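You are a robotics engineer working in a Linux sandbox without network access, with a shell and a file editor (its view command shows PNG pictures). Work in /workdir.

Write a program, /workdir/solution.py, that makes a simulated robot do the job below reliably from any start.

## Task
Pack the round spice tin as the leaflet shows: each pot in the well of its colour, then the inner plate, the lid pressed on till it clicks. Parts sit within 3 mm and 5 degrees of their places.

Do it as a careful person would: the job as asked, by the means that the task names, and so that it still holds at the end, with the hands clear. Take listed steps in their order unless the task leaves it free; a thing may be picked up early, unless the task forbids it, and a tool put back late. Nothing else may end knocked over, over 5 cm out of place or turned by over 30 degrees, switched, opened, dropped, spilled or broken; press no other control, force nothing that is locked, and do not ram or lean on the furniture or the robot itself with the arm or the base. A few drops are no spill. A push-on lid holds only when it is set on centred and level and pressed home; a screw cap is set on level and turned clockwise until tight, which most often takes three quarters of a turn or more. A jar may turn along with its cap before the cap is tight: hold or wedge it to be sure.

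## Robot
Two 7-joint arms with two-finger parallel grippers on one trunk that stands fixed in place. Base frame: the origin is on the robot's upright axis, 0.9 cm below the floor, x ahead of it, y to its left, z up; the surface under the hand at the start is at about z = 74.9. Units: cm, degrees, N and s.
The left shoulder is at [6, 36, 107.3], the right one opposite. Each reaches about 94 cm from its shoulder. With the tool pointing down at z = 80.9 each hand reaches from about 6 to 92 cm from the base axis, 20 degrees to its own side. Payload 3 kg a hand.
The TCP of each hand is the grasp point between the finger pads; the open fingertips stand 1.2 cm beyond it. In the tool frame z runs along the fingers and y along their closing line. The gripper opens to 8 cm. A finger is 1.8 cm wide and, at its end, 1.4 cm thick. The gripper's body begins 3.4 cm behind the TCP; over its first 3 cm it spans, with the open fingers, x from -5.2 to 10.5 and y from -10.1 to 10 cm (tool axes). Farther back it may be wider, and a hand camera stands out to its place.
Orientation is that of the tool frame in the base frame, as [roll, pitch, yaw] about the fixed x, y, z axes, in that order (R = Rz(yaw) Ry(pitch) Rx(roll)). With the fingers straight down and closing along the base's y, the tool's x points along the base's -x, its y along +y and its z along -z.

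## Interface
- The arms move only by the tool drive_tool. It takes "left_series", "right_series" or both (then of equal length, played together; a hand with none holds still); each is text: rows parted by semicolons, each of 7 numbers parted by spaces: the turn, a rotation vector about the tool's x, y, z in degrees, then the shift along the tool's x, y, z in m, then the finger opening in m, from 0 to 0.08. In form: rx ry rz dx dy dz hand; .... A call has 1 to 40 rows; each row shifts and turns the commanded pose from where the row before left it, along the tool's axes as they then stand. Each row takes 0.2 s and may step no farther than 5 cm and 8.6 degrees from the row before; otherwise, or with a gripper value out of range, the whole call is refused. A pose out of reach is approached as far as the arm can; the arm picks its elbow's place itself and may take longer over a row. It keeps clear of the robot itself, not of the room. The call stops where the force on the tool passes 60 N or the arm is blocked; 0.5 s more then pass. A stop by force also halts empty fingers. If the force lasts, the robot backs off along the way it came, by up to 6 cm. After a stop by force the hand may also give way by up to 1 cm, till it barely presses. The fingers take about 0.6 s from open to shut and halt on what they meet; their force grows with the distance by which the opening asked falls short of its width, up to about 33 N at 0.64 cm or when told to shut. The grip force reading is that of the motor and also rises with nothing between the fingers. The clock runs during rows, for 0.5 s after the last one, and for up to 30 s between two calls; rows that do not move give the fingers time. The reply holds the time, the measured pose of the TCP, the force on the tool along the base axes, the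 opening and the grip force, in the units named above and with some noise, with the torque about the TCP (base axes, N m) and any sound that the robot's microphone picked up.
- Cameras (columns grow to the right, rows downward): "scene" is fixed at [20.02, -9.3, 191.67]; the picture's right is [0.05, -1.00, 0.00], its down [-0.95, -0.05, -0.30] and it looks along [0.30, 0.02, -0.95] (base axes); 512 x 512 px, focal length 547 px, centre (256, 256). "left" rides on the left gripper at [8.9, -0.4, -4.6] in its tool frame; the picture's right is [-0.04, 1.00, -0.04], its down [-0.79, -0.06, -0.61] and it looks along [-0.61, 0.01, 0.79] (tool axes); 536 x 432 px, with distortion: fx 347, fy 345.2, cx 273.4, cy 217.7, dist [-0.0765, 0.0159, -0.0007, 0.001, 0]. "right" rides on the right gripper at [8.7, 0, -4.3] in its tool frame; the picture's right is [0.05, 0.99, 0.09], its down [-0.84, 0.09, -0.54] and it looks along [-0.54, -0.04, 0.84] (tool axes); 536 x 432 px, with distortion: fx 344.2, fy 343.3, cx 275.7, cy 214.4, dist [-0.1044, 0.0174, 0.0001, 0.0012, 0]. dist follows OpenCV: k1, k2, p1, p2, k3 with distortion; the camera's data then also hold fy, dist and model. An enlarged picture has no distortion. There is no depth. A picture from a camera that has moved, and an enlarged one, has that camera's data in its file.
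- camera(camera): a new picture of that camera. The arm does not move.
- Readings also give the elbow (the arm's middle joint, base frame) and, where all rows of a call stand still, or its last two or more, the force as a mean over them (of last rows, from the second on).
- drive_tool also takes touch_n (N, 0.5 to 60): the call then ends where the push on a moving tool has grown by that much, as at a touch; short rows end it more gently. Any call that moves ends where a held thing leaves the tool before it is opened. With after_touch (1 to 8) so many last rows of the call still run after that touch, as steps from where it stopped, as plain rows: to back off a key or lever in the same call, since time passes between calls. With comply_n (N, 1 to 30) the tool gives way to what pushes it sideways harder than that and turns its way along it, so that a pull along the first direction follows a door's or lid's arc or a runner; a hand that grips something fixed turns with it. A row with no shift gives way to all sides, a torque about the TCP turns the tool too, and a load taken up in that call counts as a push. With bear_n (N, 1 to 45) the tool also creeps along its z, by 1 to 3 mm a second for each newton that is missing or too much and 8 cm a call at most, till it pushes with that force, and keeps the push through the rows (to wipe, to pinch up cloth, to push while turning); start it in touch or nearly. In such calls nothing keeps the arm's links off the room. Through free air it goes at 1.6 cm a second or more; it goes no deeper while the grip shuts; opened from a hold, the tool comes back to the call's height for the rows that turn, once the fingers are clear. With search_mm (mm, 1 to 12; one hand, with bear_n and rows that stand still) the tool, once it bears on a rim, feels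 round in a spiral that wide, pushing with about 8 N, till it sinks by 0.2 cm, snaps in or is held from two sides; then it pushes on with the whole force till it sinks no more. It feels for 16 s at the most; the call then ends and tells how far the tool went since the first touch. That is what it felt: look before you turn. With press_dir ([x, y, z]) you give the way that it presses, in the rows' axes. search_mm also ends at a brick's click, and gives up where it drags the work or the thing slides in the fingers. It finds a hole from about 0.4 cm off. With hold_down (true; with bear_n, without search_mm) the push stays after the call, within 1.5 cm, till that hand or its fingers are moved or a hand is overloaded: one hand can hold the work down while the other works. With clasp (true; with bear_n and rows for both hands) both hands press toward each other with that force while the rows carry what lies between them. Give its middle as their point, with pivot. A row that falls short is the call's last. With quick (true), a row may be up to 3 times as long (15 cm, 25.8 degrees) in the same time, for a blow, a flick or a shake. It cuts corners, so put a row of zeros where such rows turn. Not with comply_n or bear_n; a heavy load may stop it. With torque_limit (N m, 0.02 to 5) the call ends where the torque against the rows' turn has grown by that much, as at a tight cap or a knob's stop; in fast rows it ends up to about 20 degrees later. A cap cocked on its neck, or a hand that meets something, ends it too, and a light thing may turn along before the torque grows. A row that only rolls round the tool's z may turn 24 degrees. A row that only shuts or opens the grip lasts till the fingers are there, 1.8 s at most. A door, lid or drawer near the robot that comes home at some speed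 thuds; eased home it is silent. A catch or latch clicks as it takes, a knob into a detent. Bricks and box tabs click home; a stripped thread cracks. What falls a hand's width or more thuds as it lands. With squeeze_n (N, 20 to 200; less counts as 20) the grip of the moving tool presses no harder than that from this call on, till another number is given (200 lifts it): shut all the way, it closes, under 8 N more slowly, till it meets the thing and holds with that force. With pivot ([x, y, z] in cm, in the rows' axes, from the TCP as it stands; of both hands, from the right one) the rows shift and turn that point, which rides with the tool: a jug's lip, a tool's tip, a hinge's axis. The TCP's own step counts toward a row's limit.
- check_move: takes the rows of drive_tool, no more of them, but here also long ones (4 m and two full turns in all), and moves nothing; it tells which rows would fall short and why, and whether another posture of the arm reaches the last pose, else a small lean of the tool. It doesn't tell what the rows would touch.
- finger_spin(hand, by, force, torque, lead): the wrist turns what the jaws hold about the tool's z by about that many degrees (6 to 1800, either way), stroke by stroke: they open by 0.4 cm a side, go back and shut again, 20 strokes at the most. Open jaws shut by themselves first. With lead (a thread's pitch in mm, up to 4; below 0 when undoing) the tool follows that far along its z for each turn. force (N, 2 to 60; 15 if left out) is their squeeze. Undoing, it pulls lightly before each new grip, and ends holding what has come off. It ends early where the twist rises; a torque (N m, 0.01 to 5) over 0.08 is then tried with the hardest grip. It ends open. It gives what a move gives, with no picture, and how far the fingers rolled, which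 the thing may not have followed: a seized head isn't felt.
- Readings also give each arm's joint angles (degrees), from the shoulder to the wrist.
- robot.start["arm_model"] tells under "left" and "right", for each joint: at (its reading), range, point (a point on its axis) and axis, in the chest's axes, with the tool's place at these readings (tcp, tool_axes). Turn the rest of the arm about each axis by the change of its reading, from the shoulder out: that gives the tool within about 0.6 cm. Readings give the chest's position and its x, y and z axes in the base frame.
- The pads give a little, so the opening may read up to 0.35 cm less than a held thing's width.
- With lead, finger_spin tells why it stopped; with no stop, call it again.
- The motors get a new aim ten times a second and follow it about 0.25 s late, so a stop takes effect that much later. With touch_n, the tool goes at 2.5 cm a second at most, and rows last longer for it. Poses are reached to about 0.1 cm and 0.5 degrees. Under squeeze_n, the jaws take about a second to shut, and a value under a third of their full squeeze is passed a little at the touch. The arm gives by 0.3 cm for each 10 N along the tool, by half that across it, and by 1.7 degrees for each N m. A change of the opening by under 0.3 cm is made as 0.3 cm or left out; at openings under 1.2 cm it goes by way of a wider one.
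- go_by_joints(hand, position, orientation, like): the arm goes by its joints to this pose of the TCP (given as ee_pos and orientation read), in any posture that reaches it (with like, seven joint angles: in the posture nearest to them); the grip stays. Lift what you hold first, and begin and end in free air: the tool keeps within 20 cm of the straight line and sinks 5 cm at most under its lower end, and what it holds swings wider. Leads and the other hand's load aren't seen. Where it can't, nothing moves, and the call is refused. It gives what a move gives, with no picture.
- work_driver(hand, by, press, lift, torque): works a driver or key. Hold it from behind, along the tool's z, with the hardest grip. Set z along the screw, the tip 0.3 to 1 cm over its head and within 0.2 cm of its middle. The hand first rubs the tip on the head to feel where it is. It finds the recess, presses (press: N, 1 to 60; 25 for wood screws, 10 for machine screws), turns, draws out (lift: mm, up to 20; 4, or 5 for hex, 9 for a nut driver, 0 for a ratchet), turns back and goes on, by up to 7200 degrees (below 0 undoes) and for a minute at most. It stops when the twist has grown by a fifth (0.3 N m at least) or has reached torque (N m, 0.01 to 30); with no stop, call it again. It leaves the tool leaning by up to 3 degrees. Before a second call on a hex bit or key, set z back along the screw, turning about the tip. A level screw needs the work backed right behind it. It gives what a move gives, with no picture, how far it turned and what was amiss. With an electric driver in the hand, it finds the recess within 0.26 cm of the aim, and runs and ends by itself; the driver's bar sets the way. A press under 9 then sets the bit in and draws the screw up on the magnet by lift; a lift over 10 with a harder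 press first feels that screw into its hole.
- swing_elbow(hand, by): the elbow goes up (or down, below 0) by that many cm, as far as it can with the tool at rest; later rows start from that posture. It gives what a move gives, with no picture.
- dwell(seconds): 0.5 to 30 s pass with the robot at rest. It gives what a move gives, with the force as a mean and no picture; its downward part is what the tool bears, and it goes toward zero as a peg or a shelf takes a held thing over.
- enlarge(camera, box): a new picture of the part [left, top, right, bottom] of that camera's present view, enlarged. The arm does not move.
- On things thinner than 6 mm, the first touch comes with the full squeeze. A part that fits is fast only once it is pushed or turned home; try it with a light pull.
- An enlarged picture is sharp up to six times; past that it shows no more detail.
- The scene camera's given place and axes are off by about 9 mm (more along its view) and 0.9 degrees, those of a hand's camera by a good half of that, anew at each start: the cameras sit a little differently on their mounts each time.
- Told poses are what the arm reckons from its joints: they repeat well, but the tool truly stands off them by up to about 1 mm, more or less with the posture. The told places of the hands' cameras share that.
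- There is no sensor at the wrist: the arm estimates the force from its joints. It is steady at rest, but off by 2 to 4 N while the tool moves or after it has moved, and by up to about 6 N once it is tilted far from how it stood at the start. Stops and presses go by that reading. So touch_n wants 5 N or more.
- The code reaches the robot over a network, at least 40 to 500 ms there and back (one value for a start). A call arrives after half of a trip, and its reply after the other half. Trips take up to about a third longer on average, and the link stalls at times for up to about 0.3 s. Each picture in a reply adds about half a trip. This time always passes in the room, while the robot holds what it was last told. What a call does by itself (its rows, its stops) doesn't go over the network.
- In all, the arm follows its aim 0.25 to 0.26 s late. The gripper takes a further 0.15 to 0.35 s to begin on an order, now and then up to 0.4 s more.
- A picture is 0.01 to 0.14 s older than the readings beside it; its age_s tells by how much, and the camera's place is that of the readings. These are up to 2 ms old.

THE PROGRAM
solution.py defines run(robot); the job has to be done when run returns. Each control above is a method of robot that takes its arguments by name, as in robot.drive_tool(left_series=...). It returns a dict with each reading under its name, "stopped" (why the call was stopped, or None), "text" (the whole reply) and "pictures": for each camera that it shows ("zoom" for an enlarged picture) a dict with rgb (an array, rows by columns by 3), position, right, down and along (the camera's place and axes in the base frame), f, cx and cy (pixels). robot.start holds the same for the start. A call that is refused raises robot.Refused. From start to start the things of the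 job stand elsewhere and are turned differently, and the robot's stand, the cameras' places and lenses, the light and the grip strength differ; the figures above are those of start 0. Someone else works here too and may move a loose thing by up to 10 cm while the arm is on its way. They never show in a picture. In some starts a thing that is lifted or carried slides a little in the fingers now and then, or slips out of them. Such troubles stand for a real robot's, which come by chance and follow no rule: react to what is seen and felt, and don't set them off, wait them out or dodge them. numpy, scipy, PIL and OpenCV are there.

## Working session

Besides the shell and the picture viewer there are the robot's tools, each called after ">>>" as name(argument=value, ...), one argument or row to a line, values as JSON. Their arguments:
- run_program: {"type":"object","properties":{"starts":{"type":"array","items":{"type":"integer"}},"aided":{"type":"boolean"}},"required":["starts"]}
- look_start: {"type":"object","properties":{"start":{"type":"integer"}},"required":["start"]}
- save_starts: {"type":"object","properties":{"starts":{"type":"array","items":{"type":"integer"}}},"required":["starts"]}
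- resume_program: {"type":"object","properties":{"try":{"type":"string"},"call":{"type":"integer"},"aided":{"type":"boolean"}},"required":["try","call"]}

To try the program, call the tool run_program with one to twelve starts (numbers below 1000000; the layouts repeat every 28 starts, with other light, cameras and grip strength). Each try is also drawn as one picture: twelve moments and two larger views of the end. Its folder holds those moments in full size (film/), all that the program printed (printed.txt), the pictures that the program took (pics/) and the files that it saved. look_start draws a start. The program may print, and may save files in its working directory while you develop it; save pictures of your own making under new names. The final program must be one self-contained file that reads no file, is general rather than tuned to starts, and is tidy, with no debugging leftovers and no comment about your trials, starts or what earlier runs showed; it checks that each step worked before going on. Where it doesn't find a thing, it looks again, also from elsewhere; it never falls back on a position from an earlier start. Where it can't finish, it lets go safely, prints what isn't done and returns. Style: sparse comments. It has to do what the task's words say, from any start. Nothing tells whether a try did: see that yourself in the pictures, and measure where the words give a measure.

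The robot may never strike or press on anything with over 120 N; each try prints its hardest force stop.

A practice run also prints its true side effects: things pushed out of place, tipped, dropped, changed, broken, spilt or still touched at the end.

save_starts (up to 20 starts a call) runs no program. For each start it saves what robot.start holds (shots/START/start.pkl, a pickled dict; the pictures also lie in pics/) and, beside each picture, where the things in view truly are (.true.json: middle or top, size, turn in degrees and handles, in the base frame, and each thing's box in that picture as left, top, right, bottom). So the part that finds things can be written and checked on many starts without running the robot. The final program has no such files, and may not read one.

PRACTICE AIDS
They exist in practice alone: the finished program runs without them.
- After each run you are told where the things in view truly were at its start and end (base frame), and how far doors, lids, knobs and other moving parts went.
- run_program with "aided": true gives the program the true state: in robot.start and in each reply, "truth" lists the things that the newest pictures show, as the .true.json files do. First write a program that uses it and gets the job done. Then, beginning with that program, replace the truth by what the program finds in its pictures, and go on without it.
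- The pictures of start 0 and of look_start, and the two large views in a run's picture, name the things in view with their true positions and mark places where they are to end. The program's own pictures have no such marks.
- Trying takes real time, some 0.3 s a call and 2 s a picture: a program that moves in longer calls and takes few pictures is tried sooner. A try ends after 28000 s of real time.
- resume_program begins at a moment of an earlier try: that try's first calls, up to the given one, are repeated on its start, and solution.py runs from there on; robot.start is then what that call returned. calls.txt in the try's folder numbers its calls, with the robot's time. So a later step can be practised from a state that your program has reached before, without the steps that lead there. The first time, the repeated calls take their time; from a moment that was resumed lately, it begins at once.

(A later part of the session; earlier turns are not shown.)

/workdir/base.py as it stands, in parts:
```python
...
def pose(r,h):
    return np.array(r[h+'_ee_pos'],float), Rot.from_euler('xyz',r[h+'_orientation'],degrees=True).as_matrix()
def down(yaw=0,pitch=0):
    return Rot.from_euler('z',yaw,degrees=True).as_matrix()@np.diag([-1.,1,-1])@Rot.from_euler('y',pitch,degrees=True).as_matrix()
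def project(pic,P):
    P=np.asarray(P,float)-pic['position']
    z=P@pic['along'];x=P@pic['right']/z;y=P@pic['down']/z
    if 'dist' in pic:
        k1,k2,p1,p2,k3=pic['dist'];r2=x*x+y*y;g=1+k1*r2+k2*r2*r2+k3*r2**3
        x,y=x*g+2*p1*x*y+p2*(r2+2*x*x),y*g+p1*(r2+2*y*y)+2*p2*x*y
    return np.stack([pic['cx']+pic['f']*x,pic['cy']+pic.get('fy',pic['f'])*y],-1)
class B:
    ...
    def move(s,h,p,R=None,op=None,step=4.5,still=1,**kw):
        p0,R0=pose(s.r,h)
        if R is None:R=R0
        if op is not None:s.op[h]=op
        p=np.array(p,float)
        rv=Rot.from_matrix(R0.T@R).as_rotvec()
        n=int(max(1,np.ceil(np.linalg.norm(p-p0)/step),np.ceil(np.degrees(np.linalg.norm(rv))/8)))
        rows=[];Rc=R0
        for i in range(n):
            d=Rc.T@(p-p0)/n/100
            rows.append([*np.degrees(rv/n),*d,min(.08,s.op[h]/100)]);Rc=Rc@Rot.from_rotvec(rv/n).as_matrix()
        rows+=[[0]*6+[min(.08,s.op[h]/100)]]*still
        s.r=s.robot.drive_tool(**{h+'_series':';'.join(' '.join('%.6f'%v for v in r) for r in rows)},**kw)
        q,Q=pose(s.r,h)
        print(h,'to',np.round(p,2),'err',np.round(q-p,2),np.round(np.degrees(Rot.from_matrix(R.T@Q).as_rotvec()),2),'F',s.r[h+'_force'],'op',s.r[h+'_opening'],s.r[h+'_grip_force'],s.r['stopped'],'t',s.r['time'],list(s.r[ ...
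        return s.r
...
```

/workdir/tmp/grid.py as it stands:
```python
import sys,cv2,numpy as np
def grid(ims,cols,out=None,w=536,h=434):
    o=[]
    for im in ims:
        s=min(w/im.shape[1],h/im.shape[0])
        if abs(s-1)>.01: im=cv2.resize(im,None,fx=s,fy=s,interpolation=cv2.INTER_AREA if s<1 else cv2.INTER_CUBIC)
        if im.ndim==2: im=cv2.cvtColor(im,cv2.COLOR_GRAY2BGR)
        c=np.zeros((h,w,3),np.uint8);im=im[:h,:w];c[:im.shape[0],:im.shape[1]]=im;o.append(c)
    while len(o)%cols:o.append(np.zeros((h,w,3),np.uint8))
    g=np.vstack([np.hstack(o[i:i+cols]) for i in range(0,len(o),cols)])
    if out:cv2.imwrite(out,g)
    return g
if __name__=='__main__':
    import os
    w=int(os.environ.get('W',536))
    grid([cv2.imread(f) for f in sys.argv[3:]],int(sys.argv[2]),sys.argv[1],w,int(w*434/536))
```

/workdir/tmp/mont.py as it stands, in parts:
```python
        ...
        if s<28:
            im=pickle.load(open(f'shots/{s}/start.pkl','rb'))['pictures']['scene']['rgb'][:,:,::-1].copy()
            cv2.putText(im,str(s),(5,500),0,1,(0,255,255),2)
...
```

View /workdir/tmp/g.png

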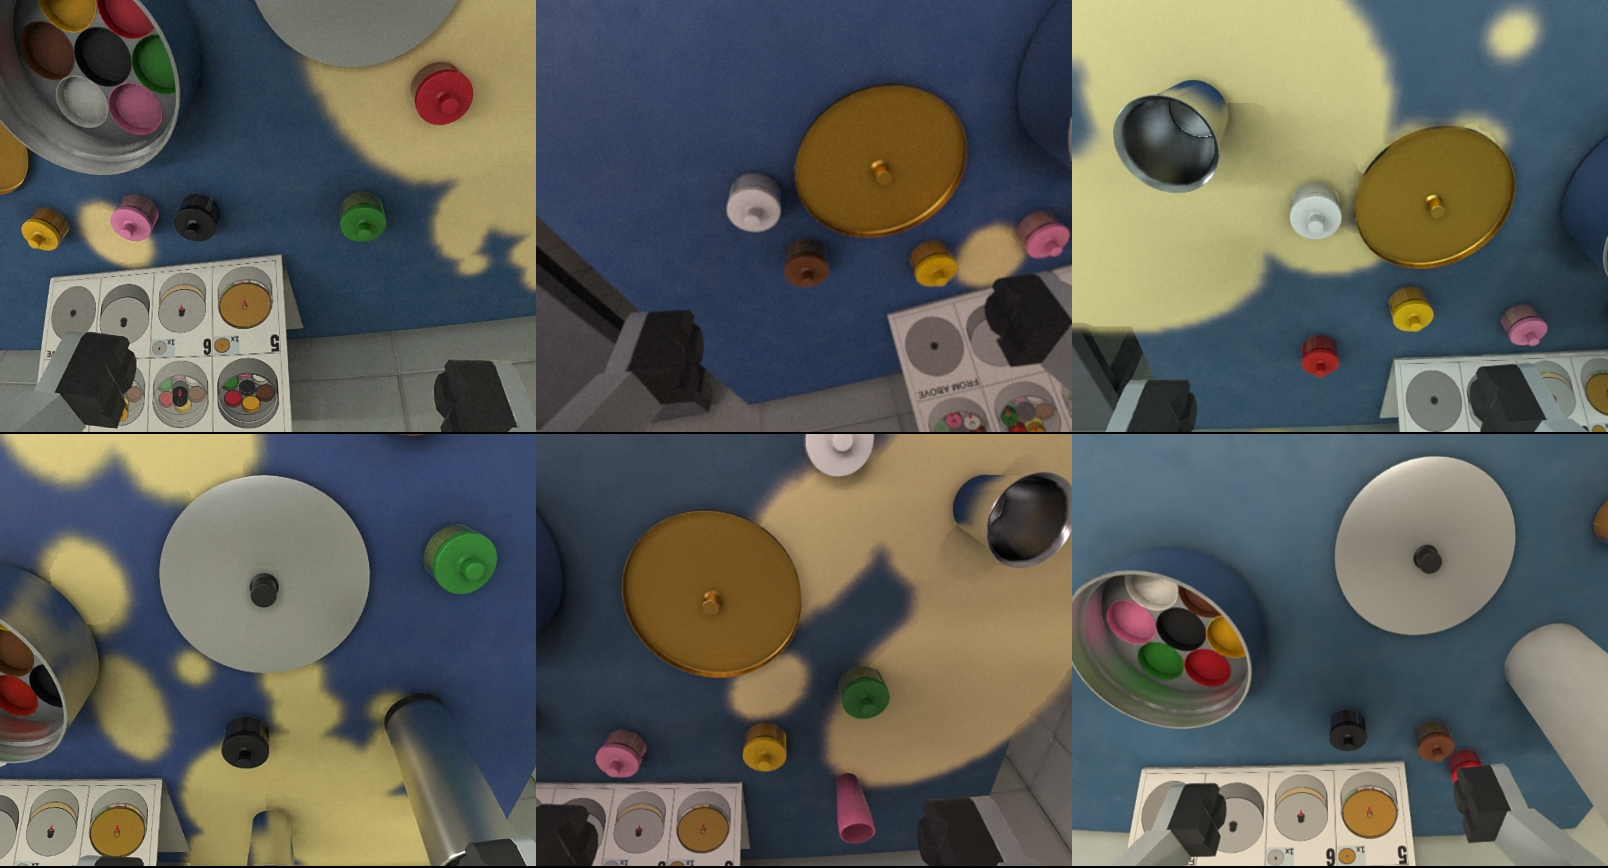

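```bash
cd /workdir; cat > tmp/ortho0.py <<'E'
import sys;sys.path[:0]=['/workdir','/workdir/tmp']
from base import *
from grid import grid
xs=np.arange(130,0,-.6);ys=np.arange(110,-110,-.6)
X,Y=np.meshgrid(xs,ys,indexing='ij');P=np.stack([X,Y,X*0+74],-1)
ims=[]
for s in [0,2,3,10,12,14,17,20,22,25,27,11]:
    p=pickle.load(open(f'shots/{s}/start.pkl','rb'))['pictures']['scene']
    u=project(p,P).astype(np.float32);im=cv2.remap(p['rgb'][:,:,::-1],u[...,0],u[...,1],1)
    for y in(-60,60):cv2.line(im,(int((110-y)/.6),0),(int((110-y)/.6),999),(0,255,0),1)
    for x in(30,100):cv2.line(im,(0,int((130-x)/.6)),(999,int((130-x)/.6)),(0,255,0),1)
    cv2.putText(im,str(s),(5,20),0,.7,(0,255,255),2);ims.append(im)
grid(ims,3,'tmp/g.png',len(ys),len(xs))
E
python3 tmp/ortho0.py
```

```text
(no output)
```

View /workdir/tmp/g.png

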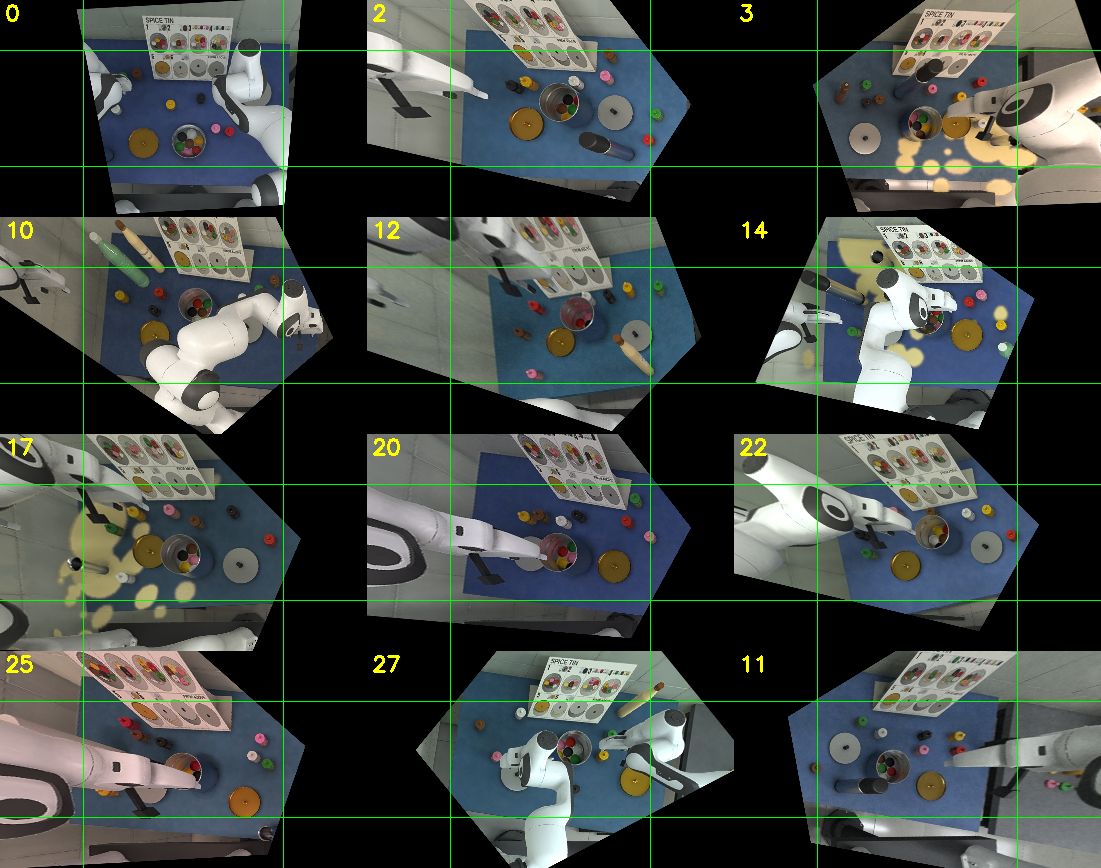

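```bash
cd /workdir; cat base.py > solution.py; cat >> solution.py <<'E'
def run(robot):
    b=B(robot);T={t['name']:t for t in robot.start['truth']};V=[]
    def snap(h):
        r=robot.camera(camera=h);T.update({t['name']:t for t in r['truth']})
        V.append(dict(hand=h,pic=r['pictures'][h],read={k:v for k,v in b.r.items() if k not in('pictures','text')}))
    for h,sg in(('left',1),('right',-1)):
        p,_=pose(b.r,h);b.move(h,[p[0],p[1],115]);b.move(h,[40,sg*32,124],down(0,15))
    for h,sg in(('left',1),('right',-1)):
        for x,y,z,yaw,pitch in[(42,32,128,45,22),(62,32,124,15,24),(58,8,122,-15,20),(40,4,126,-60,30),(40,32,124,0,10)]:
            b.move(h,[x,sg*y,z],down(sg*yaw,pitch));snap(h)
    pickle.dump(dict(T=T,V=V),open('survey.pkl','wb'))
E
```

```text
(no output)
```

>>> run_program(
  starts=[12,3],
  aided=true,
)

```text
start 12: the program ran to its end; ended at 28 s after 24 calls; force stops 0; side effects: none; picture: runs/004_start12/film.png
truly, at the start (base frame, cm): round spice tin middle [68.0, -19.2, 77.3], turned 16.0 degrees; mustard pot middle [85.0, -31.6, 75.6], turned -47.0 degrees; rock salt pot middle [37.6, 15.1, 75.6], turned -160.0 degrees; chilli pot middle [79.4, 14.3, 75.6], turned 45.0 degrees; ajwain pot middle [63.3, 23.6, 75.6], turned -64.0 degrees; turmeric pot middle [88.5, -44.0, 75.6], turned -41.0 degrees; salt pot middle [83.8, -18.7, 75.6], turned 56.0 degrees; fennel pot middle [88.9, -62.7, 75.6], turned -157.0 degrees; brass inner plate middle [58.8, 0.8, 74.1], turned 93.0 degrees; spice tin lid middle [61.4, -48.0, 74.6], turned -82.0 degrees; oil bottle middle [39.4, -56.2, 85.6], turned 37.0 degrees
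truly, at the end (base frame, cm): round spice tin middle [68.0, -19.2, 77.3], turned 16.0 degrees; mustard pot middle [85.0, -31.6, 75.6], turned -47.0 degrees; rock salt pot middle [37.6, 15.1, 75.6], turned -160.0 degrees; chilli pot middle [79.4, 14.3, 75.6], turned 45.0 degrees; ajwain pot middle [63.3, 23.6, 75.6], turned -64.0 degrees; turmeric pot middle [88.5, -44.0, 75.6], turned -41.0 degrees; salt pot middle [83.8, -18.7, 75.6], turned 56.0 degrees; fennel pot middle [88.9, -62.7, 75.6], turned -157.0 degrees; brass inner plate middle [58.8, 0.8, 74.1], turned 93.0 degrees; spice tin lid middle [61.4, -48.0, 74.6], turned -82.0 degrees
left to [ 47.86  21.75 115.  ] err [-0.06  0.    0.04] [0. 0. 0.] F [-0.1, 1.4, 1.0] op 8.0 0.0 None t 1.4 []
left to [ 40.  32. 124.] err [0.05 0.01 0.02] [-0.02 -0.1  -0.29] F [-0.6, 0.0, -0.2] op 8.0 0.0 None t 2.9 []
right to [ 57.25 -28.68 115.  ] err [-0.05 -0.12  0.  ] [-0.1  0.   0.1] F [-1.7, 1.2, -0.5] op 8.0 0.1 None t 4.5 []
right to [ 40. -32. 124.] err [-0.02  0.02 -0.03] [ 0.1 -0.1  0. ] F [0.8, 0.8, -1.1] op 8.0 0.1 None t 6.2 []
left to [ 42.  32. 128.] err [ 0.   -0.01  0.01] [0.02 0.2  0.19] F [-0.7, 0.3, 0.5] op 8.0 0.1 None t 8.2 []
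left to [ 62.  32. 124.] err [-0.05 -0.06 -0.07] [-0.04  0.1   0.09] F [-1.3, 0.4, 0.3] op 8.0 0.1 None t 10.2 []
left to [ 58.   8. 122.] err [ 0.02  0.06 -0.01] [-0.2  0.1  0. ] F [-0.8, 1.9, 1.3] op 8.0 0.0 None t 12.3 []
left to [ 40.   4. 126.] err [-0.04 -0.02  0.01] [ 0.1  -0.2  -0.17] F [-0.1, 1.4, 0.6] op 8.0 0.2 None t 14.4 []
left to [ 40.  32. 124.] err [ 0.07 -0.01  0.01] [-0.03  0.    0.2 ] F [-2.8, -0.2, -0.5] op 8.0 0.1 None t 16.8 []
right to [ 42. -32. 128.] err [-0.01 -0.07 -0.01] [-0.   0.3  0. ] F [-1.4, 0.2, -1.8] op 8.0 0.0 None t 18.9 []
right to [ 62. -32. 124.] err [-0.04  0.03  0.09] [ 0.26 -0.3   0.09] F [-1.7, -1.1, -0.8] op 8.0 0.0 None t 20.9 []
right to [ 58.  -8. 122.] err [0.05 0.03 0.1 ] [-0.1  0.1  0. ] F [-1.2, -0.3, -0.3] op 8.0 0.1 None t 23.1 []
right to [ 40.  -4. 126.] err [-0.01 -0.06 -0.02] [ 0.15 -0.1   0.09] F [-0.4, 2.9, -1.1] op 8.0 0.1 None t 25.1 []
right to [ 40. -32. 124.] err [ 0.05 -0.03 -0.06] [-0.12 -0.    0.1 ] F [-0.8, 1.2, -0.6] op 8.0 0.0 None t 27.6 []

start 3: the program ran to its end; ended at 34 s after 24 calls; force stops 0; side effects: none; picture: runs/004_start3/film.png
truly, at the start (base frame, cm): round spice tin middle [56.2, -1.5, 77.3], turned 20.0 degrees; mustard pot middle [69.5, 28.8, 75.7], turned -73.0 degrees; rock salt pot middle [77.8, -9.8, 75.7], turned 105.0 degrees; chilli pot middle [82.5, -39.4, 75.7], turned -53.0 degrees; salt pot middle [57.7, -39.5, 75.7], turned -38.0 degrees; ajwain pot middle [71.4, 21.6, 75.7], turned -70.0 degrees; turmeric pot middle [73.3, -27.2, 75.7], turned 84.0 degrees; fennel pot middle [80.1, 29.2, 75.7], turned -69.0 degrees; brass inner plate middle [58.1, -26.3, 74.2], turned 96.0 degrees; spice tin lid middle [48.6, 29.4, 74.8],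 turned 75.0 degrees; steel tumbler middle [47.3, -50.3, 77.9], turned 89.0 degrees; vacuum flask middle [76.4, 8.1, 86.5], turned -141.0 degrees
truly, at the end (base frame, cm): round spice tin middle [56.2, -1.5, 77.3], turned 20.0 degrees; mustard pot middle [69.5, 28.8, 75.7], turned -73.0 degrees; rock salt pot middle [77.8, -9.8, 75.7], turned 105.0 degrees; chilli pot middle [82.5, -39.4, 75.7], turned -53.0 degrees; salt pot middle [57.7, -39.5, 75.7], turned -38.0 degrees; ajwain pot middle [71.4, 21.6, 75.7], turned -70.0 degrees; turmeric pot middle [73.3, -27.2, 75.7], turned 84.0 degrees; fennel pot middle [80.1, 29.2, 75.7], turned -69.0 degrees; brass inner plate middle [58.1, -26.3, 74.2], turned 96.0 degrees; spice tin lid middle [48.6, 29.4, 74.8], turned 75.0 degrees
left to [ 53.57   2.49 115.  ] err [-0.05  0.02  0.  ] [0. 0. 0.] F [-0.3, 2.3, 1.6] op 8.01 0.2 None t 1.5 []
left to [ 40.  32. 124.] err [0.02 0.04 0.01] [ 0.05 -0.2   0.19] F [1.5, 0.0, -0.7] op 8.01 0.1 None t 4.2 []
right to [ 46.59 -39.15 115.  ] err [-0.01  0.02  0.04] [0. 0. 0.] F [-1.1, 1.3, -1.1] op 8.01 0.1 None t 5.8 []
right to [ 40. -32. 124.] err [ 0.    0.03 -0.05] [ 0.17 -0.3   0.1 ] F [-0.1, 1.2, -1.8] op 8.01 0.0 None t 7.4 []
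left to [ 42.  32. 128.] err [ 0.02  0.   -0.02] [-0.19 -0.1  -0.28] F [-0.7, 2.1, -1.0] op 8.01 0.1 None t 9.6 []
left to [ 62.  32. 124.] err [ 0.03 -0.06 -0.05] [ 0.18 -0.   -0.18] F [2.9, -0.6, 0.0] op 8.01 0.1 None t 12.1 []
left to [ 58.   8. 122.] err [-0.13  0.03  0.06] [0.07 0.2  0.09] F [0.8, 2.0, -1.4] op 8.01 0.0 None t 14.8 []
left to [ 40.   4. 126.] err [-0.07  0.06  0.03] [-0.25 -0.1   0.09] F [0.4, 1.7, 2.5] op 8.01 0.0 None t 17.4 []
left to [ 40.  32. 124.] err [ 0.08 -0.04 -0.13] [0.26 0.2  0.2 ] F [0.7, -1.1, 0.3] op 8.01 0.1 None t 20.3 []
right to [ 42. -32. 128.] err [ 0.05 -0.01  0.01] [-0.06  0.   -0.09] F [0.4, -0.2, -1.2] op 8.01 0.0 None t 22.9 []
right to [ 62. -32. 124.] err [-0.08  0.06 -0.1 ] [-0.04  0.4   0.09] F [-0.1, 0.5, -0.9] op 8.01 0.0 None t 25.4 []
right to [ 58.  -8. 122.] err [-0.02 -0.08 -0.05] [ 0.13 -0.   -0.09] F [0.3, 0.8, -0.7] op 8.01 0.1 None t 28.1 []
right to [ 40.  -4. 126.] err [-0.06  0.03  0.  ] [ 0.35  0.1  -0.09] F [0.2, 1.1, -1.9] op 8.01 0.0 None t 30.7 []
right to [ 40. -32. 124.] err [-0.11 -0.04 -0.14] [-0.25  0.2   0.3 ] F [1.0, 1.3, 0.3] op 8.01 0.0 None t 33.8 []
```

```bash
cd /workdir; W=400 python3 tmp/grid.py tmp/g.png 4 $(ls runs/004_start12/pics/0*.png | grep -v 000_) runs/004_start3/pics/008_left.png runs/004_start3/pics/020_right.png
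```

```text
[ WARN:0@0.073] global loadsave.cpp:275 findDecoder imread_('runs/004_start3/pics/008_left.png'): can't open/read file: check file path/integrity
Traceback (most recent call last):
  File "/workdir/tmp/grid.py", line 16, in <module>
    grid([cv2.imread(f) for f in sys.argv[3:]],int(sys.argv[2]),sys.argv[1],w,int(w*434/536))
    ~~~~^^^^^^^^^^^^^^^^^^^^^^^^^^^^^^^^^^^^^^^^^^^^^^^^^^^^^^^^^^^^^^^^^^^^^^^^^^^^^^^^^^^^^
  File "/workdir/tmp/grid.py", line 5, in grid
    s=min(w/im.shape[1],h/im.shape[0])
            ^^^^^^^^
AttributeError: 'NoneType' object has no attribute 'shape'
```

View /workdir/tmp/g.png

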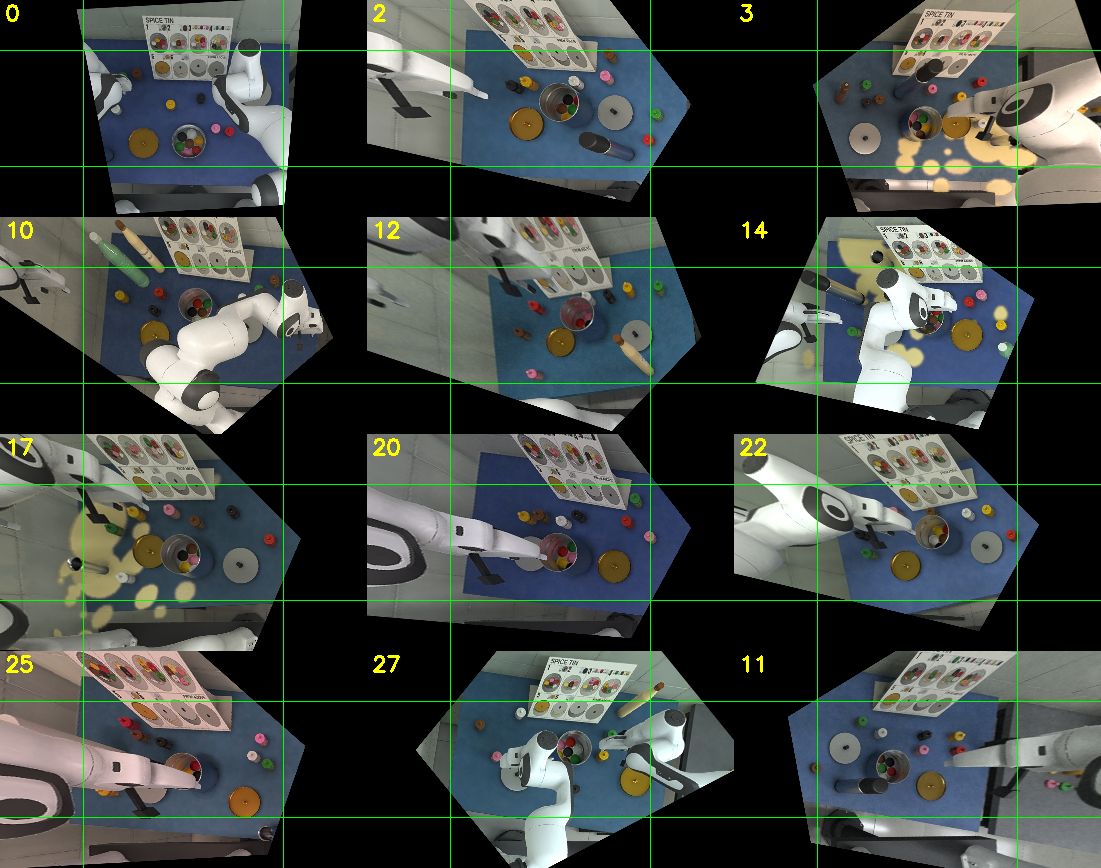

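```bash
cd /workdir; rm tmp/g.png; W=400 python3 tmp/grid.py tmp/g.png 4 $(ls runs/004_start12/pics/0*.png | grep -v 000_) $(ls runs/004_start3/pics/0*.png | grep -v 000_ | sed -n '2p;7p')
```

```text
(no output)
```

View /workdir/tmp/g.png

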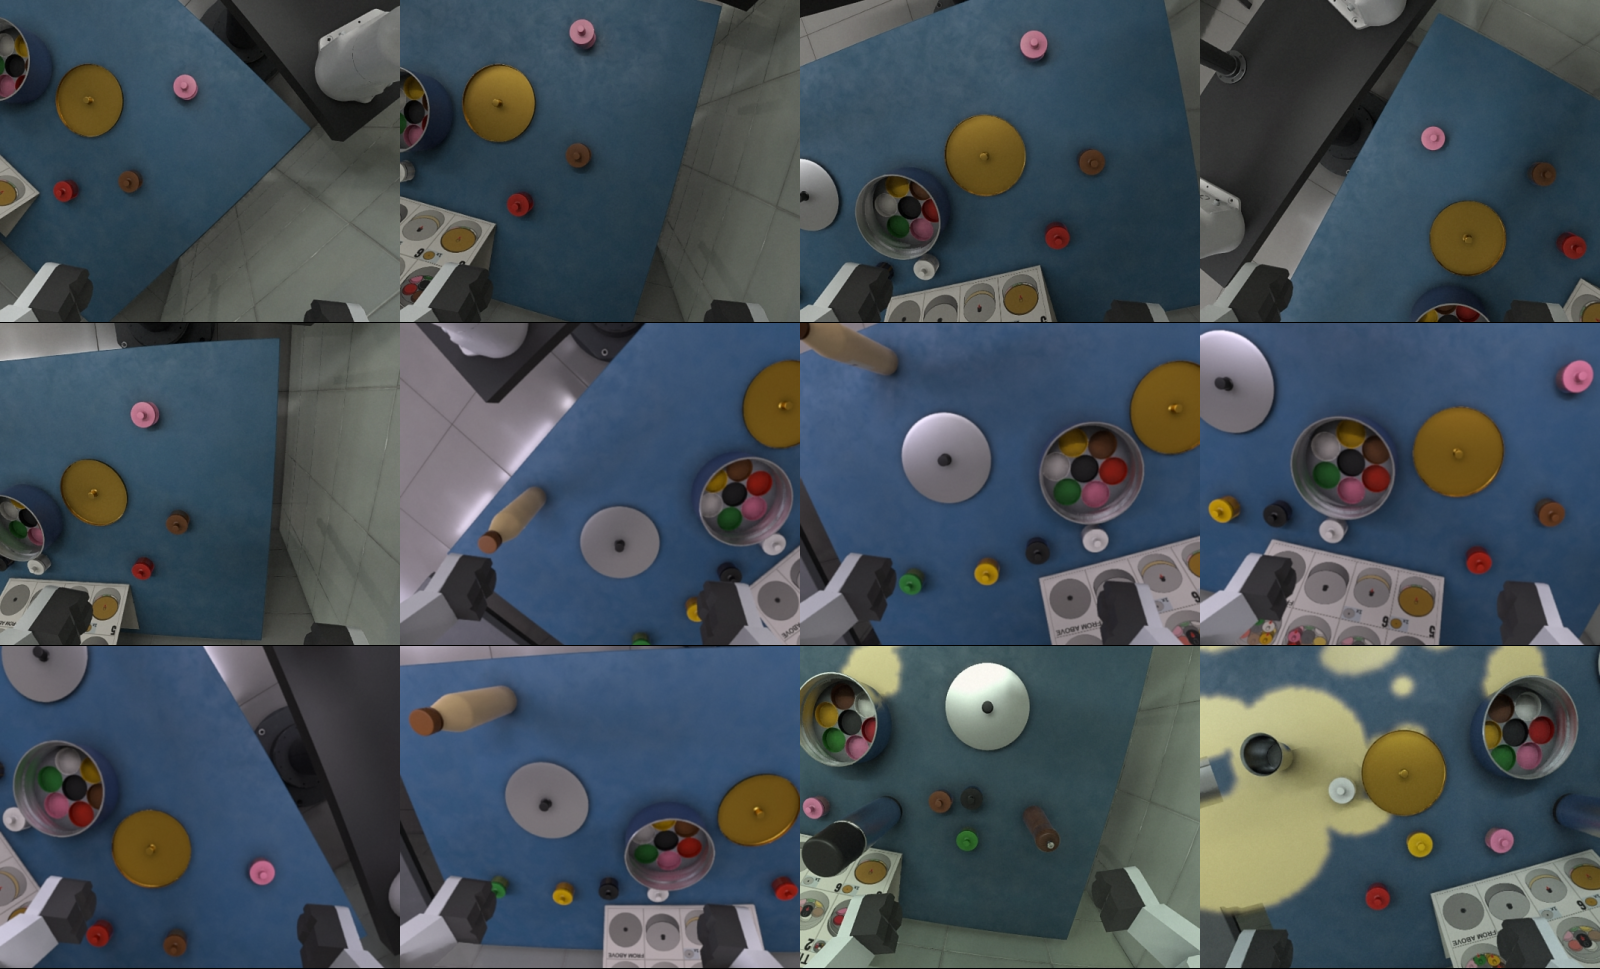

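```bash
cd /workdir; sed -e "s/^        print(h,'to'.*/        if np.linalg.norm(q-p)>.4 or s.r['stopped']: print(h,np.round(p),np.round(q-p,1),s.r['stopped'])/" base.py > solution.py; cat >> solution.py <<'E'
def run(robot):
    b=B(robot);T={t['name']:t for t in robot.start['truth']};V=[]
    def snap(h,tag,box=None):
        r=robot.camera(camera=h) if box is None else robot.enlarge(camera=h,box=box)
        T.update({t['name']:t for t in r['truth']})
        V.append(dict(hand=h,tag=tag,pic=list(r['pictures'].values())[0],read={k:v for k,v in b.r.items() if k not in('pictures','text','truth')}))
        return V[-1]['pic']
    for h,sg in(('left',1),('right',-1)):
        p,_=pose(b.r,h);b.move(h,[p[0],p[1],115]);b.move(h,[40,sg*32,126],down(0,12))
    for h,sg in(('left',1),('right',-1)):
        for x,y,z,yaw,pitch,op in[(40,32,126,0,12,8),(45,32,128,35,22,6),(64,32,124,20,18,8),(62,22,124,-30,15,8),(58,5,122,10,20,4),(42,6,126,-30,30,2)]:
            b.move(h,[x,sg*y,z],down(sg*yaw,pitch),op=op,still=2);snap(h,'survey')
        c=np.array(T['round spice tin']['centre'])
        az=np.degrees(np.arctan2(c[1]-sg*36,c[0]-6))
        for dy,pitch in[(-55,10),(0,25),(55,10)]:
            R=down(az+dy,pitch);al=R@[-.45,0,.89]
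            cam=c-al*((114-c[2])/-al[2])
            b.move(h,cam-R@[8.8,0,-4.5],R,op=5,still=2);snap(h,'tin')
        if sg*c[1]>0:
            b.move(h,[c[0]+2,c[1],114],down(0,-16),op=8,still=2);snap(h,'leaf')
        b.move(h,[40,sg*32,126],down(0,12),op=8)
    pickle.dump(dict(T=T,V=V),open('survey.pkl','wb'))
E
```

```text
(no output)
```

>>> run_program(
  starts=[0,1,3,8,10,12,13,14,17,21],
  aided=true,
)

```text
start 0: the program ran to its end; ended at 63 s after 44 calls; force stops 0; side effects: none; picture: runs/005_start0/film.png
truly, at the start (base frame, cm): round spice tin middle [45.2, -3.0, 78.9], turned 166.0 degrees; ajwain pot middle [85.9, 26.9, 77.3], turned 169.0 degrees; rock salt pot middle [53.6, -18.2, 77.3], turned -69.0 degrees; chilli pot middle [51.8, -26.1, 77.3], turned -144.0 degrees; turmeric pot middle [67.6, 7.5, 77.3], turned -164.0 degrees; salt pot middle [65.5, 39.1, 77.3], turned 150.0 degrees; mustard pot middle [71.3, -9.9, 77.3], turned 161.0 degrees; fennel pot middle [84.0, 35.1, 77.3], turned 171.0 degrees; brass inner plate middle [46.1, 23.9, 75.8], turned 89.0 degrees; spice tin lid middle [75.1, -41.8, 76.3], turned 4.0 degrees; vacuum flask middle [39.2, 45.1, 88.1], turned 44.0 degrees; leaflet middle [92.5, -3.8, 88.1], turned -92.0 degrees
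truly, at the end (base frame, cm): round spice tin middle [45.2, -3.0, 78.9], turned 166.0 degrees; ajwain pot middle [85.9, 26.9, 77.3], turned 169.0 degrees; rock salt pot middle [53.6, -18.2, 77.3], turned -69.0 degrees; chilli pot middle [51.8, -26.1, 77.3], turned -144.0 degrees; turmeric pot middle [67.6, 7.5, 77.3], turned -164.0 degrees; salt pot middle [65.5, 39.1, 77.3], turned 150.0 degrees; mustard pot middle [71.3, -9.9, 77.3], turned 161.0 degrees; fennel pot middle [84.0, 35.1, 77.3], turned 171.0 degrees; brass inner plate middle [46.1, 23.9, 75.8], turned 89.0 degrees; spice tin lid middle [75.1, -41.8, 76.3], turned 4.0 degrees; vacuum flask middle [39.2, 45.1, 88.1], turned 44.0 degrees

start 1: the program ran to its end; ended at 63 s after 44 calls; force stops 0; side effects: none; picture: runs/005_start1/film.png
truly, at the start (base frame, cm): round spice tin middle [57.5, 16.6, 78.6], turned 84.0 degrees; mustard pot middle [78.5, 24.7, 76.9], turned 39.0 degrees; fennel pot middle [76.6, 46.4, 76.9], turned -61.0 degrees; chilli pot middle [59.6, 51.7, 76.9], turned -120.0 degrees; turmeric pot middle [82.8, 0.8, 76.9], turned -58.0 degrees; ajwain pot middle [80.3, -16.6, 76.9], turned -55.0 degrees; salt pot middle [69.8, -21.5, 76.9], turned -162.0 degrees; rock salt pot middle [79.3, 15.7, 76.9], turned 39.0 degrees; brass inner plate middle [68.1, -7.1, 75.3], turned 12.0 degrees; spice tin lid middle [47.7, 41.7, 75.9], turned 99.0 degrees; washing-up liquid middle [36.6, 63.5, 85.5], turned 14.0 degrees
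truly, at the end (base frame, cm): round spice tin middle [57.5, 16.6, 78.6], turned 84.0 degrees; mustard pot middle [78.5, 24.7, 76.9], turned 39.0 degrees; fennel pot middle [76.6, 46.4, 76.9], turned -61.0 degrees; chilli pot middle [59.6, 51.7, 76.9], turned -120.0 degrees; turmeric pot middle [82.8, 0.8, 76.9], turned -58.0 degrees; ajwain pot middle [80.3, -16.6, 76.9], turned -55.0 degrees; salt pot middle [69.8, -21.5, 76.9], turned -162.0 degrees; rock salt pot middle [79.3, 15.7, 76.9], turned 39.0 degrees; brass inner plate middle [68.1, -7.1, 75.3], turned 12.0 degrees; spice tin lid middle [47.7, 41.7, 75.9], turned 99.0 degrees
right [ 61.  20. 106.] [-5.  -2.5  1.3] None
right [ 58.  14. 108.] [-1.9  3.4 -0.5] None

start 3: the program ran to its end; ended at 67 s after 44 calls; force stops 0; side effects: none; picture: runs/005_start3/film.png
truly, at the start (base frame, cm): round spice tin middle [56.2, -1.5, 77.3], turned 20.0 degrees; mustard pot middle [69.5, 28.8, 75.7], turned -73.0 degrees; rock salt pot middle [77.8, -9.8, 75.7], turned 105.0 degrees; chilli pot middle [82.5, -39.4, 75.7], turned -53.0 degrees; salt pot middle [57.7, -39.5, 75.7], turned -38.0 degrees; ajwain pot middle [71.4, 21.6, 75.7], turned -70.0 degrees; turmeric pot middle [73.3, -27.2, 75.7], turned 84.0 degrees; fennel pot middle [80.1, 29.2, 75.7], turned -69.0 degrees; brass inner plate middle [58.1, -26.3, 74.2], turned 96.0 degrees; spice tin lid middle [48.6, 29.4, 74.8], turned 75.0 degrees; steel tumbler middle [47.3, -50.3, 77.9], turned 89.0 degrees; vacuum flask middle [76.4, 8.1, 86.5], turned -141.0 degrees
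truly, at the end (base frame, cm): round spice tin middle [56.2, -1.5, 77.3], turned 20.0 degrees; mustard pot middle [69.5, 28.8, 75.7], turned -73.0 degrees; rock salt pot middle [77.8, -9.8, 75.7], turned 105.0 degrees; chilli pot middle [82.5, -39.4, 75.7], turned -53.0 degrees; salt pot middle [57.7, -39.5, 75.7], turned -38.0 degrees; ajwain pot middle [71.4, 21.6, 75.7], turned -70.0 degrees; turmeric pot middle [73.3, -27.2, 75.7], turned 84.0 degrees; fennel pot middle [80.1, 29.2, 75.7], turned -69.0 degrees; brass inner plate middle [58.1, -26.3, 74.2], turned 96.0 degrees; spice tin lid middle [48.6, 29.4, 74.8], turned 75.0 degrees

start 8: the program ran to its end; ended at 69 s after 44 calls; force stops 0; side effects: none; picture: runs/005_start8/film.png
truly, at the start (base frame, cm): round spice tin middle [58.9, -3.4, 77.7], turned -77.0 degrees; rock salt pot middle [52.9, -46.5, 76.0], turned 10.0 degrees; ajwain pot middle [77.0, -7.3, 76.0], turned 112.0 degrees; chilli pot middle [65.6, -46.2, 76.0], turned 26.0 degrees; turmeric pot middle [77.8, -26.2, 76.0], turned -100.0 degrees; mustard pot middle [82.7, 34.3, 76.0], turned 118.0 degrees; fennel pot middle [60.1, 34.8, 76.0], turned -59.0 degrees; salt pot middle [69.8, 20.8, 76.0], turned 91.0 degrees; brass inner plate middle [50.2, 22.0, 74.4], turned 173.0 degrees; spice tin lid middle [57.4, -27.0, 75.0], turned 76.0 degrees; vacuum flask middle [87.1, -35.3, 86.6], turned -176.0 degrees
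truly, at the end (base frame, cm): round spice tin middle [58.9, -3.4, 77.7], turned -77.0 degrees; rock salt pot middle [52.9, -46.5, 76.0], turned 10.0 degrees; ajwain pot middle [77.0, -7.3, 76.0], turned 112.0 degrees; chilli pot middle [65.6, -46.2, 76.0], turned 26.0 degrees; turmeric pot middle [77.8, -26.2, 76.0], turned -100.0 degrees; mustard pot middle [82.7, 34.3, 76.0], turned 118.0 degrees; fennel pot middle [60.1, 34.8, 76.0], turned -59.0 degrees; salt pot middle [69.8, 20.8, 76.0], turned 91.0 degrees; brass inner plate middle [50.2, 22.0, 74.4], turned 173.0 degrees; spice tin lid middle [57.4, -27.0, 75.0], turned 76.0 degrees
left [ 63.  -6. 106.] [-1.   1.4  0.3] None

start 10: the program ran to its end; ended at 68 s after 44 calls; force stops 0; side effects: none; picture: runs/005_start10/film.png
truly, at the start (base frame, cm): round spice tin middle [72.4, -12.2, 78.2], turned -33.0 degrees; ajwain pot middle [89.9, -55.8, 76.6], turned -171.0 degrees; fennel pot middle [84.2, -46.6, 76.6], turned 74.0 degrees; chilli pot middle [83.7, 12.4, 76.6], turned 23.0 degrees; mustard pot middle [73.6, 16.2, 76.6], turned 72.0 degrees; salt pot middle [79.4, -36.8, 76.6], turned -168.0 degrees; turmeric pot middle [82.4, 35.5, 76.6], turned -176.0 degrees; rock salt pot middle [63.3, -62.5, 76.6], turned -42.0 degrees; brass inner plate middle [59.6, 17.4, 75.0], turned 105.0 degrees; spice tin lid middle [63.6, -38.3, 75.6], turned 84.0 degrees; water bottle middle [92.7, 24.2, 87.4], turned 156.0 degrees
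truly, at the end (base frame, cm): round spice tin middle [72.4, -12.2, 78.2], turned -33.0 degrees; ajwain pot middle [89.9, -55.8, 76.6], turned -171.0 degrees; fennel pot middle [84.2, -46.6, 76.6], turned 74.0 degrees; chilli pot middle [83.7, 12.4, 76.6], turned 23.0 degrees; mustard pot middle [73.6, 16.2, 76.6], turned 72.0 degrees; salt pot middle [79.4, -36.8, 76.6], turned -168.0 degrees; turmeric pot middle [82.4, 35.5, 76.6], turned -176.0 degrees; rock salt pot middle [63.3, -62.5, 76.6], turned -42.0 degrees; brass inner plate middle [59.6, 17.4, 75.0], turned 105.0 degrees; spice tin lid middle [63.6, -38.3, 75.6], turned 84.0 degrees
left [ 72.  -9. 108.] [-10.3   5.    5.9] None
left [ 76. -15. 106.] [-14.3  10.8   7.7] None
left [ 70. -13. 108.] [-7.5  8.8  5.8] None
right [ 77. -11. 106.] [-4.1  0.   1. ] None

start 12: the program ran to its end; ended at 52 s after 44 calls; force stops 0; side effects: none; picture: runs/005_start12/film.png
truly, at the start (base frame, cm): round spice tin middle [68.0, -19.2, 77.3], turned 16.0 degrees; mustard pot middle [85.0, -31.6, 75.6], turned -47.0 degrees; rock salt pot middle [37.6, 15.1, 75.6], turned -160.0 degrees; chilli pot middle [79.4, 14.3, 75.6], turned 45.0 degrees; ajwain pot middle [63.3, 23.6, 75.6], turned -64.0 degrees; turmeric pot middle [88.5, -44.0, 75.6], turned -41.0 degrees; salt pot middle [83.8, -18.7, 75.6], turned 56.0 degrees; fennel pot middle [88.9, -62.7, 75.6], turned -157.0 degrees; brass inner plate middle [58.8, 0.8, 74.1], turned 93.0 degrees; spice tin lid middle [61.4, -48.0, 74.6], turned -82.0 degrees; oil bottle middle [39.4, -56.2, 85.6], turned 37.0 degrees
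truly, at the end (base frame, cm): round spice tin middle [68.0, -19.2, 77.3], turned 16.0 degrees; mustard pot middle [85.0, -31.6, 75.6], turned -47.0 degrees; rock salt pot middle [37.6, 15.1, 75.6], turned -160.0 degrees; chilli pot middle [79.4, 14.3, 75.6], turned 45.0 degrees; ajwain pot middle [63.3, 23.6, 75.6], turned -64.0 degrees; turmeric pot middle [88.5, -44.0, 75.6], turned -41.0 degrees; salt pot middle [83.8, -18.7, 75.6], turned 56.0 degrees; fennel pot middle [88.9, -62.7, 75.6], turned -157.0 degrees; brass inner plate middle [58.8, 0.8, 74.1], turned 93.0 degrees; spice tin lid middle [61.4, -48.0, 74.6], turned -82.0 degrees
left [ 68. -16. 108.] [-10.2   8.3   6.7] None
left [ 72. -22. 106.] [-13.5  14.7   8.4] None
left [ 65. -20. 108.] [-6.7 12.   6.5] None
right [ 73. -18. 106.] [-0.7  0.1  0.1] None

start 13: the program ran to its end; ended at 53 s after 44 calls; force stops 0; side effects: none; picture: runs/005_start13/film.png
truly, at the start (base frame, cm): round spice tin middle [68.6, 13.7, 78.1], turned 102.0 degrees; ajwain pot middle [56.4, 55.8, 76.3], turned 64.0 degrees; fennel pot middle [72.3, -25.4, 76.3], turned 42.0 degrees; chilli pot middle [80.8, 35.4, 76.3], turned -79.0 degrees; mustard pot middle [84.8, -19.3, 76.3], turned -174.0 degrees; salt pot middle [84.6, 41.8, 76.3], turned 17.0 degrees; turmeric pot middle [64.0, -25.9, 76.3], turned -146.0 degrees; rock salt pot middle [76.8, -5.6, 76.3], turned 157.0 degrees; brass inner plate middle [41.9, 33.1, 74.6], turned -49.0 degrees; spice tin lid middle [58.8, -7.0, 75.2], turned 88.0 degrees; kulfi mould middle [68.1, 40.3, 78.2], turned 16.0 degrees; leaflet middle [95.0, 11.6, 87.0], turned -90.0 degrees
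truly, at the end (base frame, cm): round spice tin middle [68.6, 13.7, 78.1], turned 102.0 degrees; ajwain pot middle [56.4, 55.8, 76.3], turned 64.0 degrees; fennel pot middle [72.3, -25.4, 76.3], turned 42.0 degrees; chilli pot middle [80.8, 35.4, 76.3], turned -79.0 degrees; mustard pot middle [84.8, -19.3, 76.3], turned -174.0 degrees; salt pot middle [84.6, 41.8, 76.3], turned 17.0 degrees; turmeric pot middle [64.0, -25.9, 76.3], turned -146.0 degrees; rock salt pot middle [76.8, -5.6, 76.3], turned 157.0 degrees; brass inner plate middle [41.9, 33.1, 74.6], turned -49.0 degrees; spice tin lid middle [58.8, -7.0, 75.2], turned 88.0 degrees
left [ 73.  12. 106.] [-1.6  1.3  0.5] None
right [ 66.  15. 108.] [-4.6 -4.1  3.4] None
right [ 72.  17. 106.] [-11.3  -6.3   5.3] None
right [ 69.  11. 108.] [-7.6 -0.3  3.4] None

start 14: the program ran to its end; ended at 69 s after 44 calls; force stops 0; side effects: none; picture: runs/005_start14/film.png
truly, at the start (base frame, cm): round spice tin middle [67.4, -9.3, 77.3], turned -80.0 degrees; ajwain pot middle [47.5, 32.1, 75.7], turned 180.0 degrees; fennel pot middle [60.8, 37.5, 75.7], turned 60.0 degrees; chilli pot middle [77.4, -31.4, 75.7], turned 60.0 degrees; mustard pot middle [82.0, 15.6, 75.7], turned -114.0 degrees; salt pot middle [80.8, -18.1, 75.7], turned 105.0 degrees; turmeric pot middle [63.5, -50.2, 75.7], turned -159.0 degrees; rock salt pot middle [81.6, -38.6, 75.7], turned 60.0 degrees; brass inner plate middle [58.5, -28.9, 74.1], turned 15.0 degrees; spice tin lid middle [62.7, 19.5, 74.6], turned 84.0 degrees; vacuum flask middle [81.2, 36.2, 86.3], turned 90.0 degrees; water bottle middle [46.9, -56.2, 86.3], turned 65.0 degrees
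truly, at the end (base frame, cm): round spice tin middle [67.4, -9.3, 77.3], turned -80.0 degrees; chilli pot middle [77.4, -31.4, 75.7], turned 60.0 degrees; mustard pot middle [82.0, 15.6, 75.7], turned -114.0 degrees; salt pot middle [80.8, -18.1, 75.7], turned 105.0 degrees; turmeric pot middle [63.5, -50.2, 75.7], turned -159.0 degrees; rock salt pot middle [81.6, -38.6, 75.7], turned 60.0 degrees; brass inner plate middle [58.5, -28.9, 74.1], turned 15.0 degrees; spice tin lid middle [62.7, 19.5, 74.6], turned 84.0 degrees
left [ 71. -12. 106.] [-3.7  5.9  1.6] None
left [ 64. -10. 108.] [ 3.   3.9 -0.1] None
right [ 72.  -7. 106.] [-2.2 -0.1  0.5] None

start 17: the program ran to its end; ended at 65 s after 44 calls; force stops 0; side effects: none; picture: runs/005_start17/film.png
truly, at the start (base frame, cm): round spice tin middle [52.3, -10.7, 79.4], turned -172.0 degrees; rock salt pot middle [79.4, 0.5, 77.7], turned 35.0 degrees; salt pot middle [42.2, 27.7, 77.7], turned -18.0 degrees; chilli pot middle [62.8, -54.7, 77.7], turned -177.0 degrees; fennel pot middle [69.5, 32.6, 77.7], turned -35.0 degrees; ajwain pot middle [73.3, -13.4, 77.7], turned 122.0 degrees; mustard pot middle [79.0, -34.1, 77.7], turned 95.0 degrees; turmeric pot middle [78.4, 20.2, 77.7], turned 46.0 degrees; brass inner plate middle [57.9, 15.2, 76.1], turned -96.0 degrees; spice tin lid middle [49.2, -37.0, 76.6], turned -93.0 degrees; steel tumbler middle [47.7, 42.7, 79.7], turned 139.0 degrees; leaflet middle [96.4, -3.0, 87.3], turned -90.0 degrees
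truly, at the end (base frame, cm): round spice tin middle [52.3, -10.7, 79.4], turned -172.0 degrees; rock salt pot middle [79.4, 0.5, 77.7], turned 35.0 degrees; salt pot middle [42.2, 27.7, 77.7], turned -18.0 degrees; chilli pot middle [62.8, -54.7, 77.7], turned -177.0 degrees; fennel pot middle [69.5, 32.6, 77.7], turned -35.0 degrees; ajwain pot middle [73.3, -13.4, 77.7], turned 122.0 degrees; mustard pot middle [79.0, -34.1, 77.7], turned 95.0 degrees; turmeric pot middle [78.4, 20.2, 77.7], turned 46.0 degrees; brass inner plate middle [57.9, 15.2, 76.1], turned -96.0 degrees; spice tin lid middle [49.2, -37.0, 76.6], turned -93.0 degrees
left [ 56. -14. 106.] [-0.7  1.4  0.3] None

start 21: the program ran to its end; ended at 53 s after 44 calls; force stops 0; side effects: none; picture: runs/005_start21/film.png
truly, at the start (base frame, cm): round spice tin middle [55.1, 10.2, 78.0], turned 22.0 degrees; mustard pot middle [40.0, 46.1, 76.3], turned 99.0 degrees; rock salt pot middle [74.1, -21.4, 76.3], turned -141.0 degrees; chilli pot middle [76.1, 55.0, 76.3], turned -88.0 degrees; ajwain pot middle [93.2, 39.4, 76.3], turned -73.0 degrees; turmeric pot middle [74.0, 20.8, 76.3], turned -126.0 degrees; salt pot middle [58.9, -35.8, 76.3], turned 34.0 degrees; fennel pot middle [68.8, -34.1, 76.3], turned -82.0 degrees; brass inner plate middle [60.7, 37.9, 74.8], turned 58.0 degrees; spice tin lid middle [54.9, -16.0, 75.3], turned 170.0 degrees; pepper mill middle [71.8, -1.5, 82.7], turned -63.0 degrees; kitchen roll middle [56.4, 62.9, 85.2], turned -32.0 degrees
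truly, at the end (base frame, cm): round spice tin middle [55.1, 10.2, 78.0], turned 22.0 degrees; mustard pot middle [40.0, 46.1, 76.3], turned 99.0 degrees; rock salt pot middle [74.1, -21.4, 76.3], turned -141.0 degrees; chilli pot middle [76.1, 55.0, 76.3], turned -88.0 degrees; ajwain pot middle [93.2, 39.4, 76.3], turned -73.0 degrees; turmeric pot middle [74.0, 20.8, 76.3], turned -126.0 degrees; salt pot middle [58.9, -35.8, 76.3], turned 34.0 degrees; fennel pot middle [68.8, -34.1, 76.3], turned -82.0 degrees; brass inner plate middle [60.7, 37.9, 74.8], turned 58.0 degrees; spice tin lid middle [54.9, -16.0, 75.3], turned 170.0 degrees
right [ 59.  14. 106.] [-2.3 -0.9  0.6] None
```

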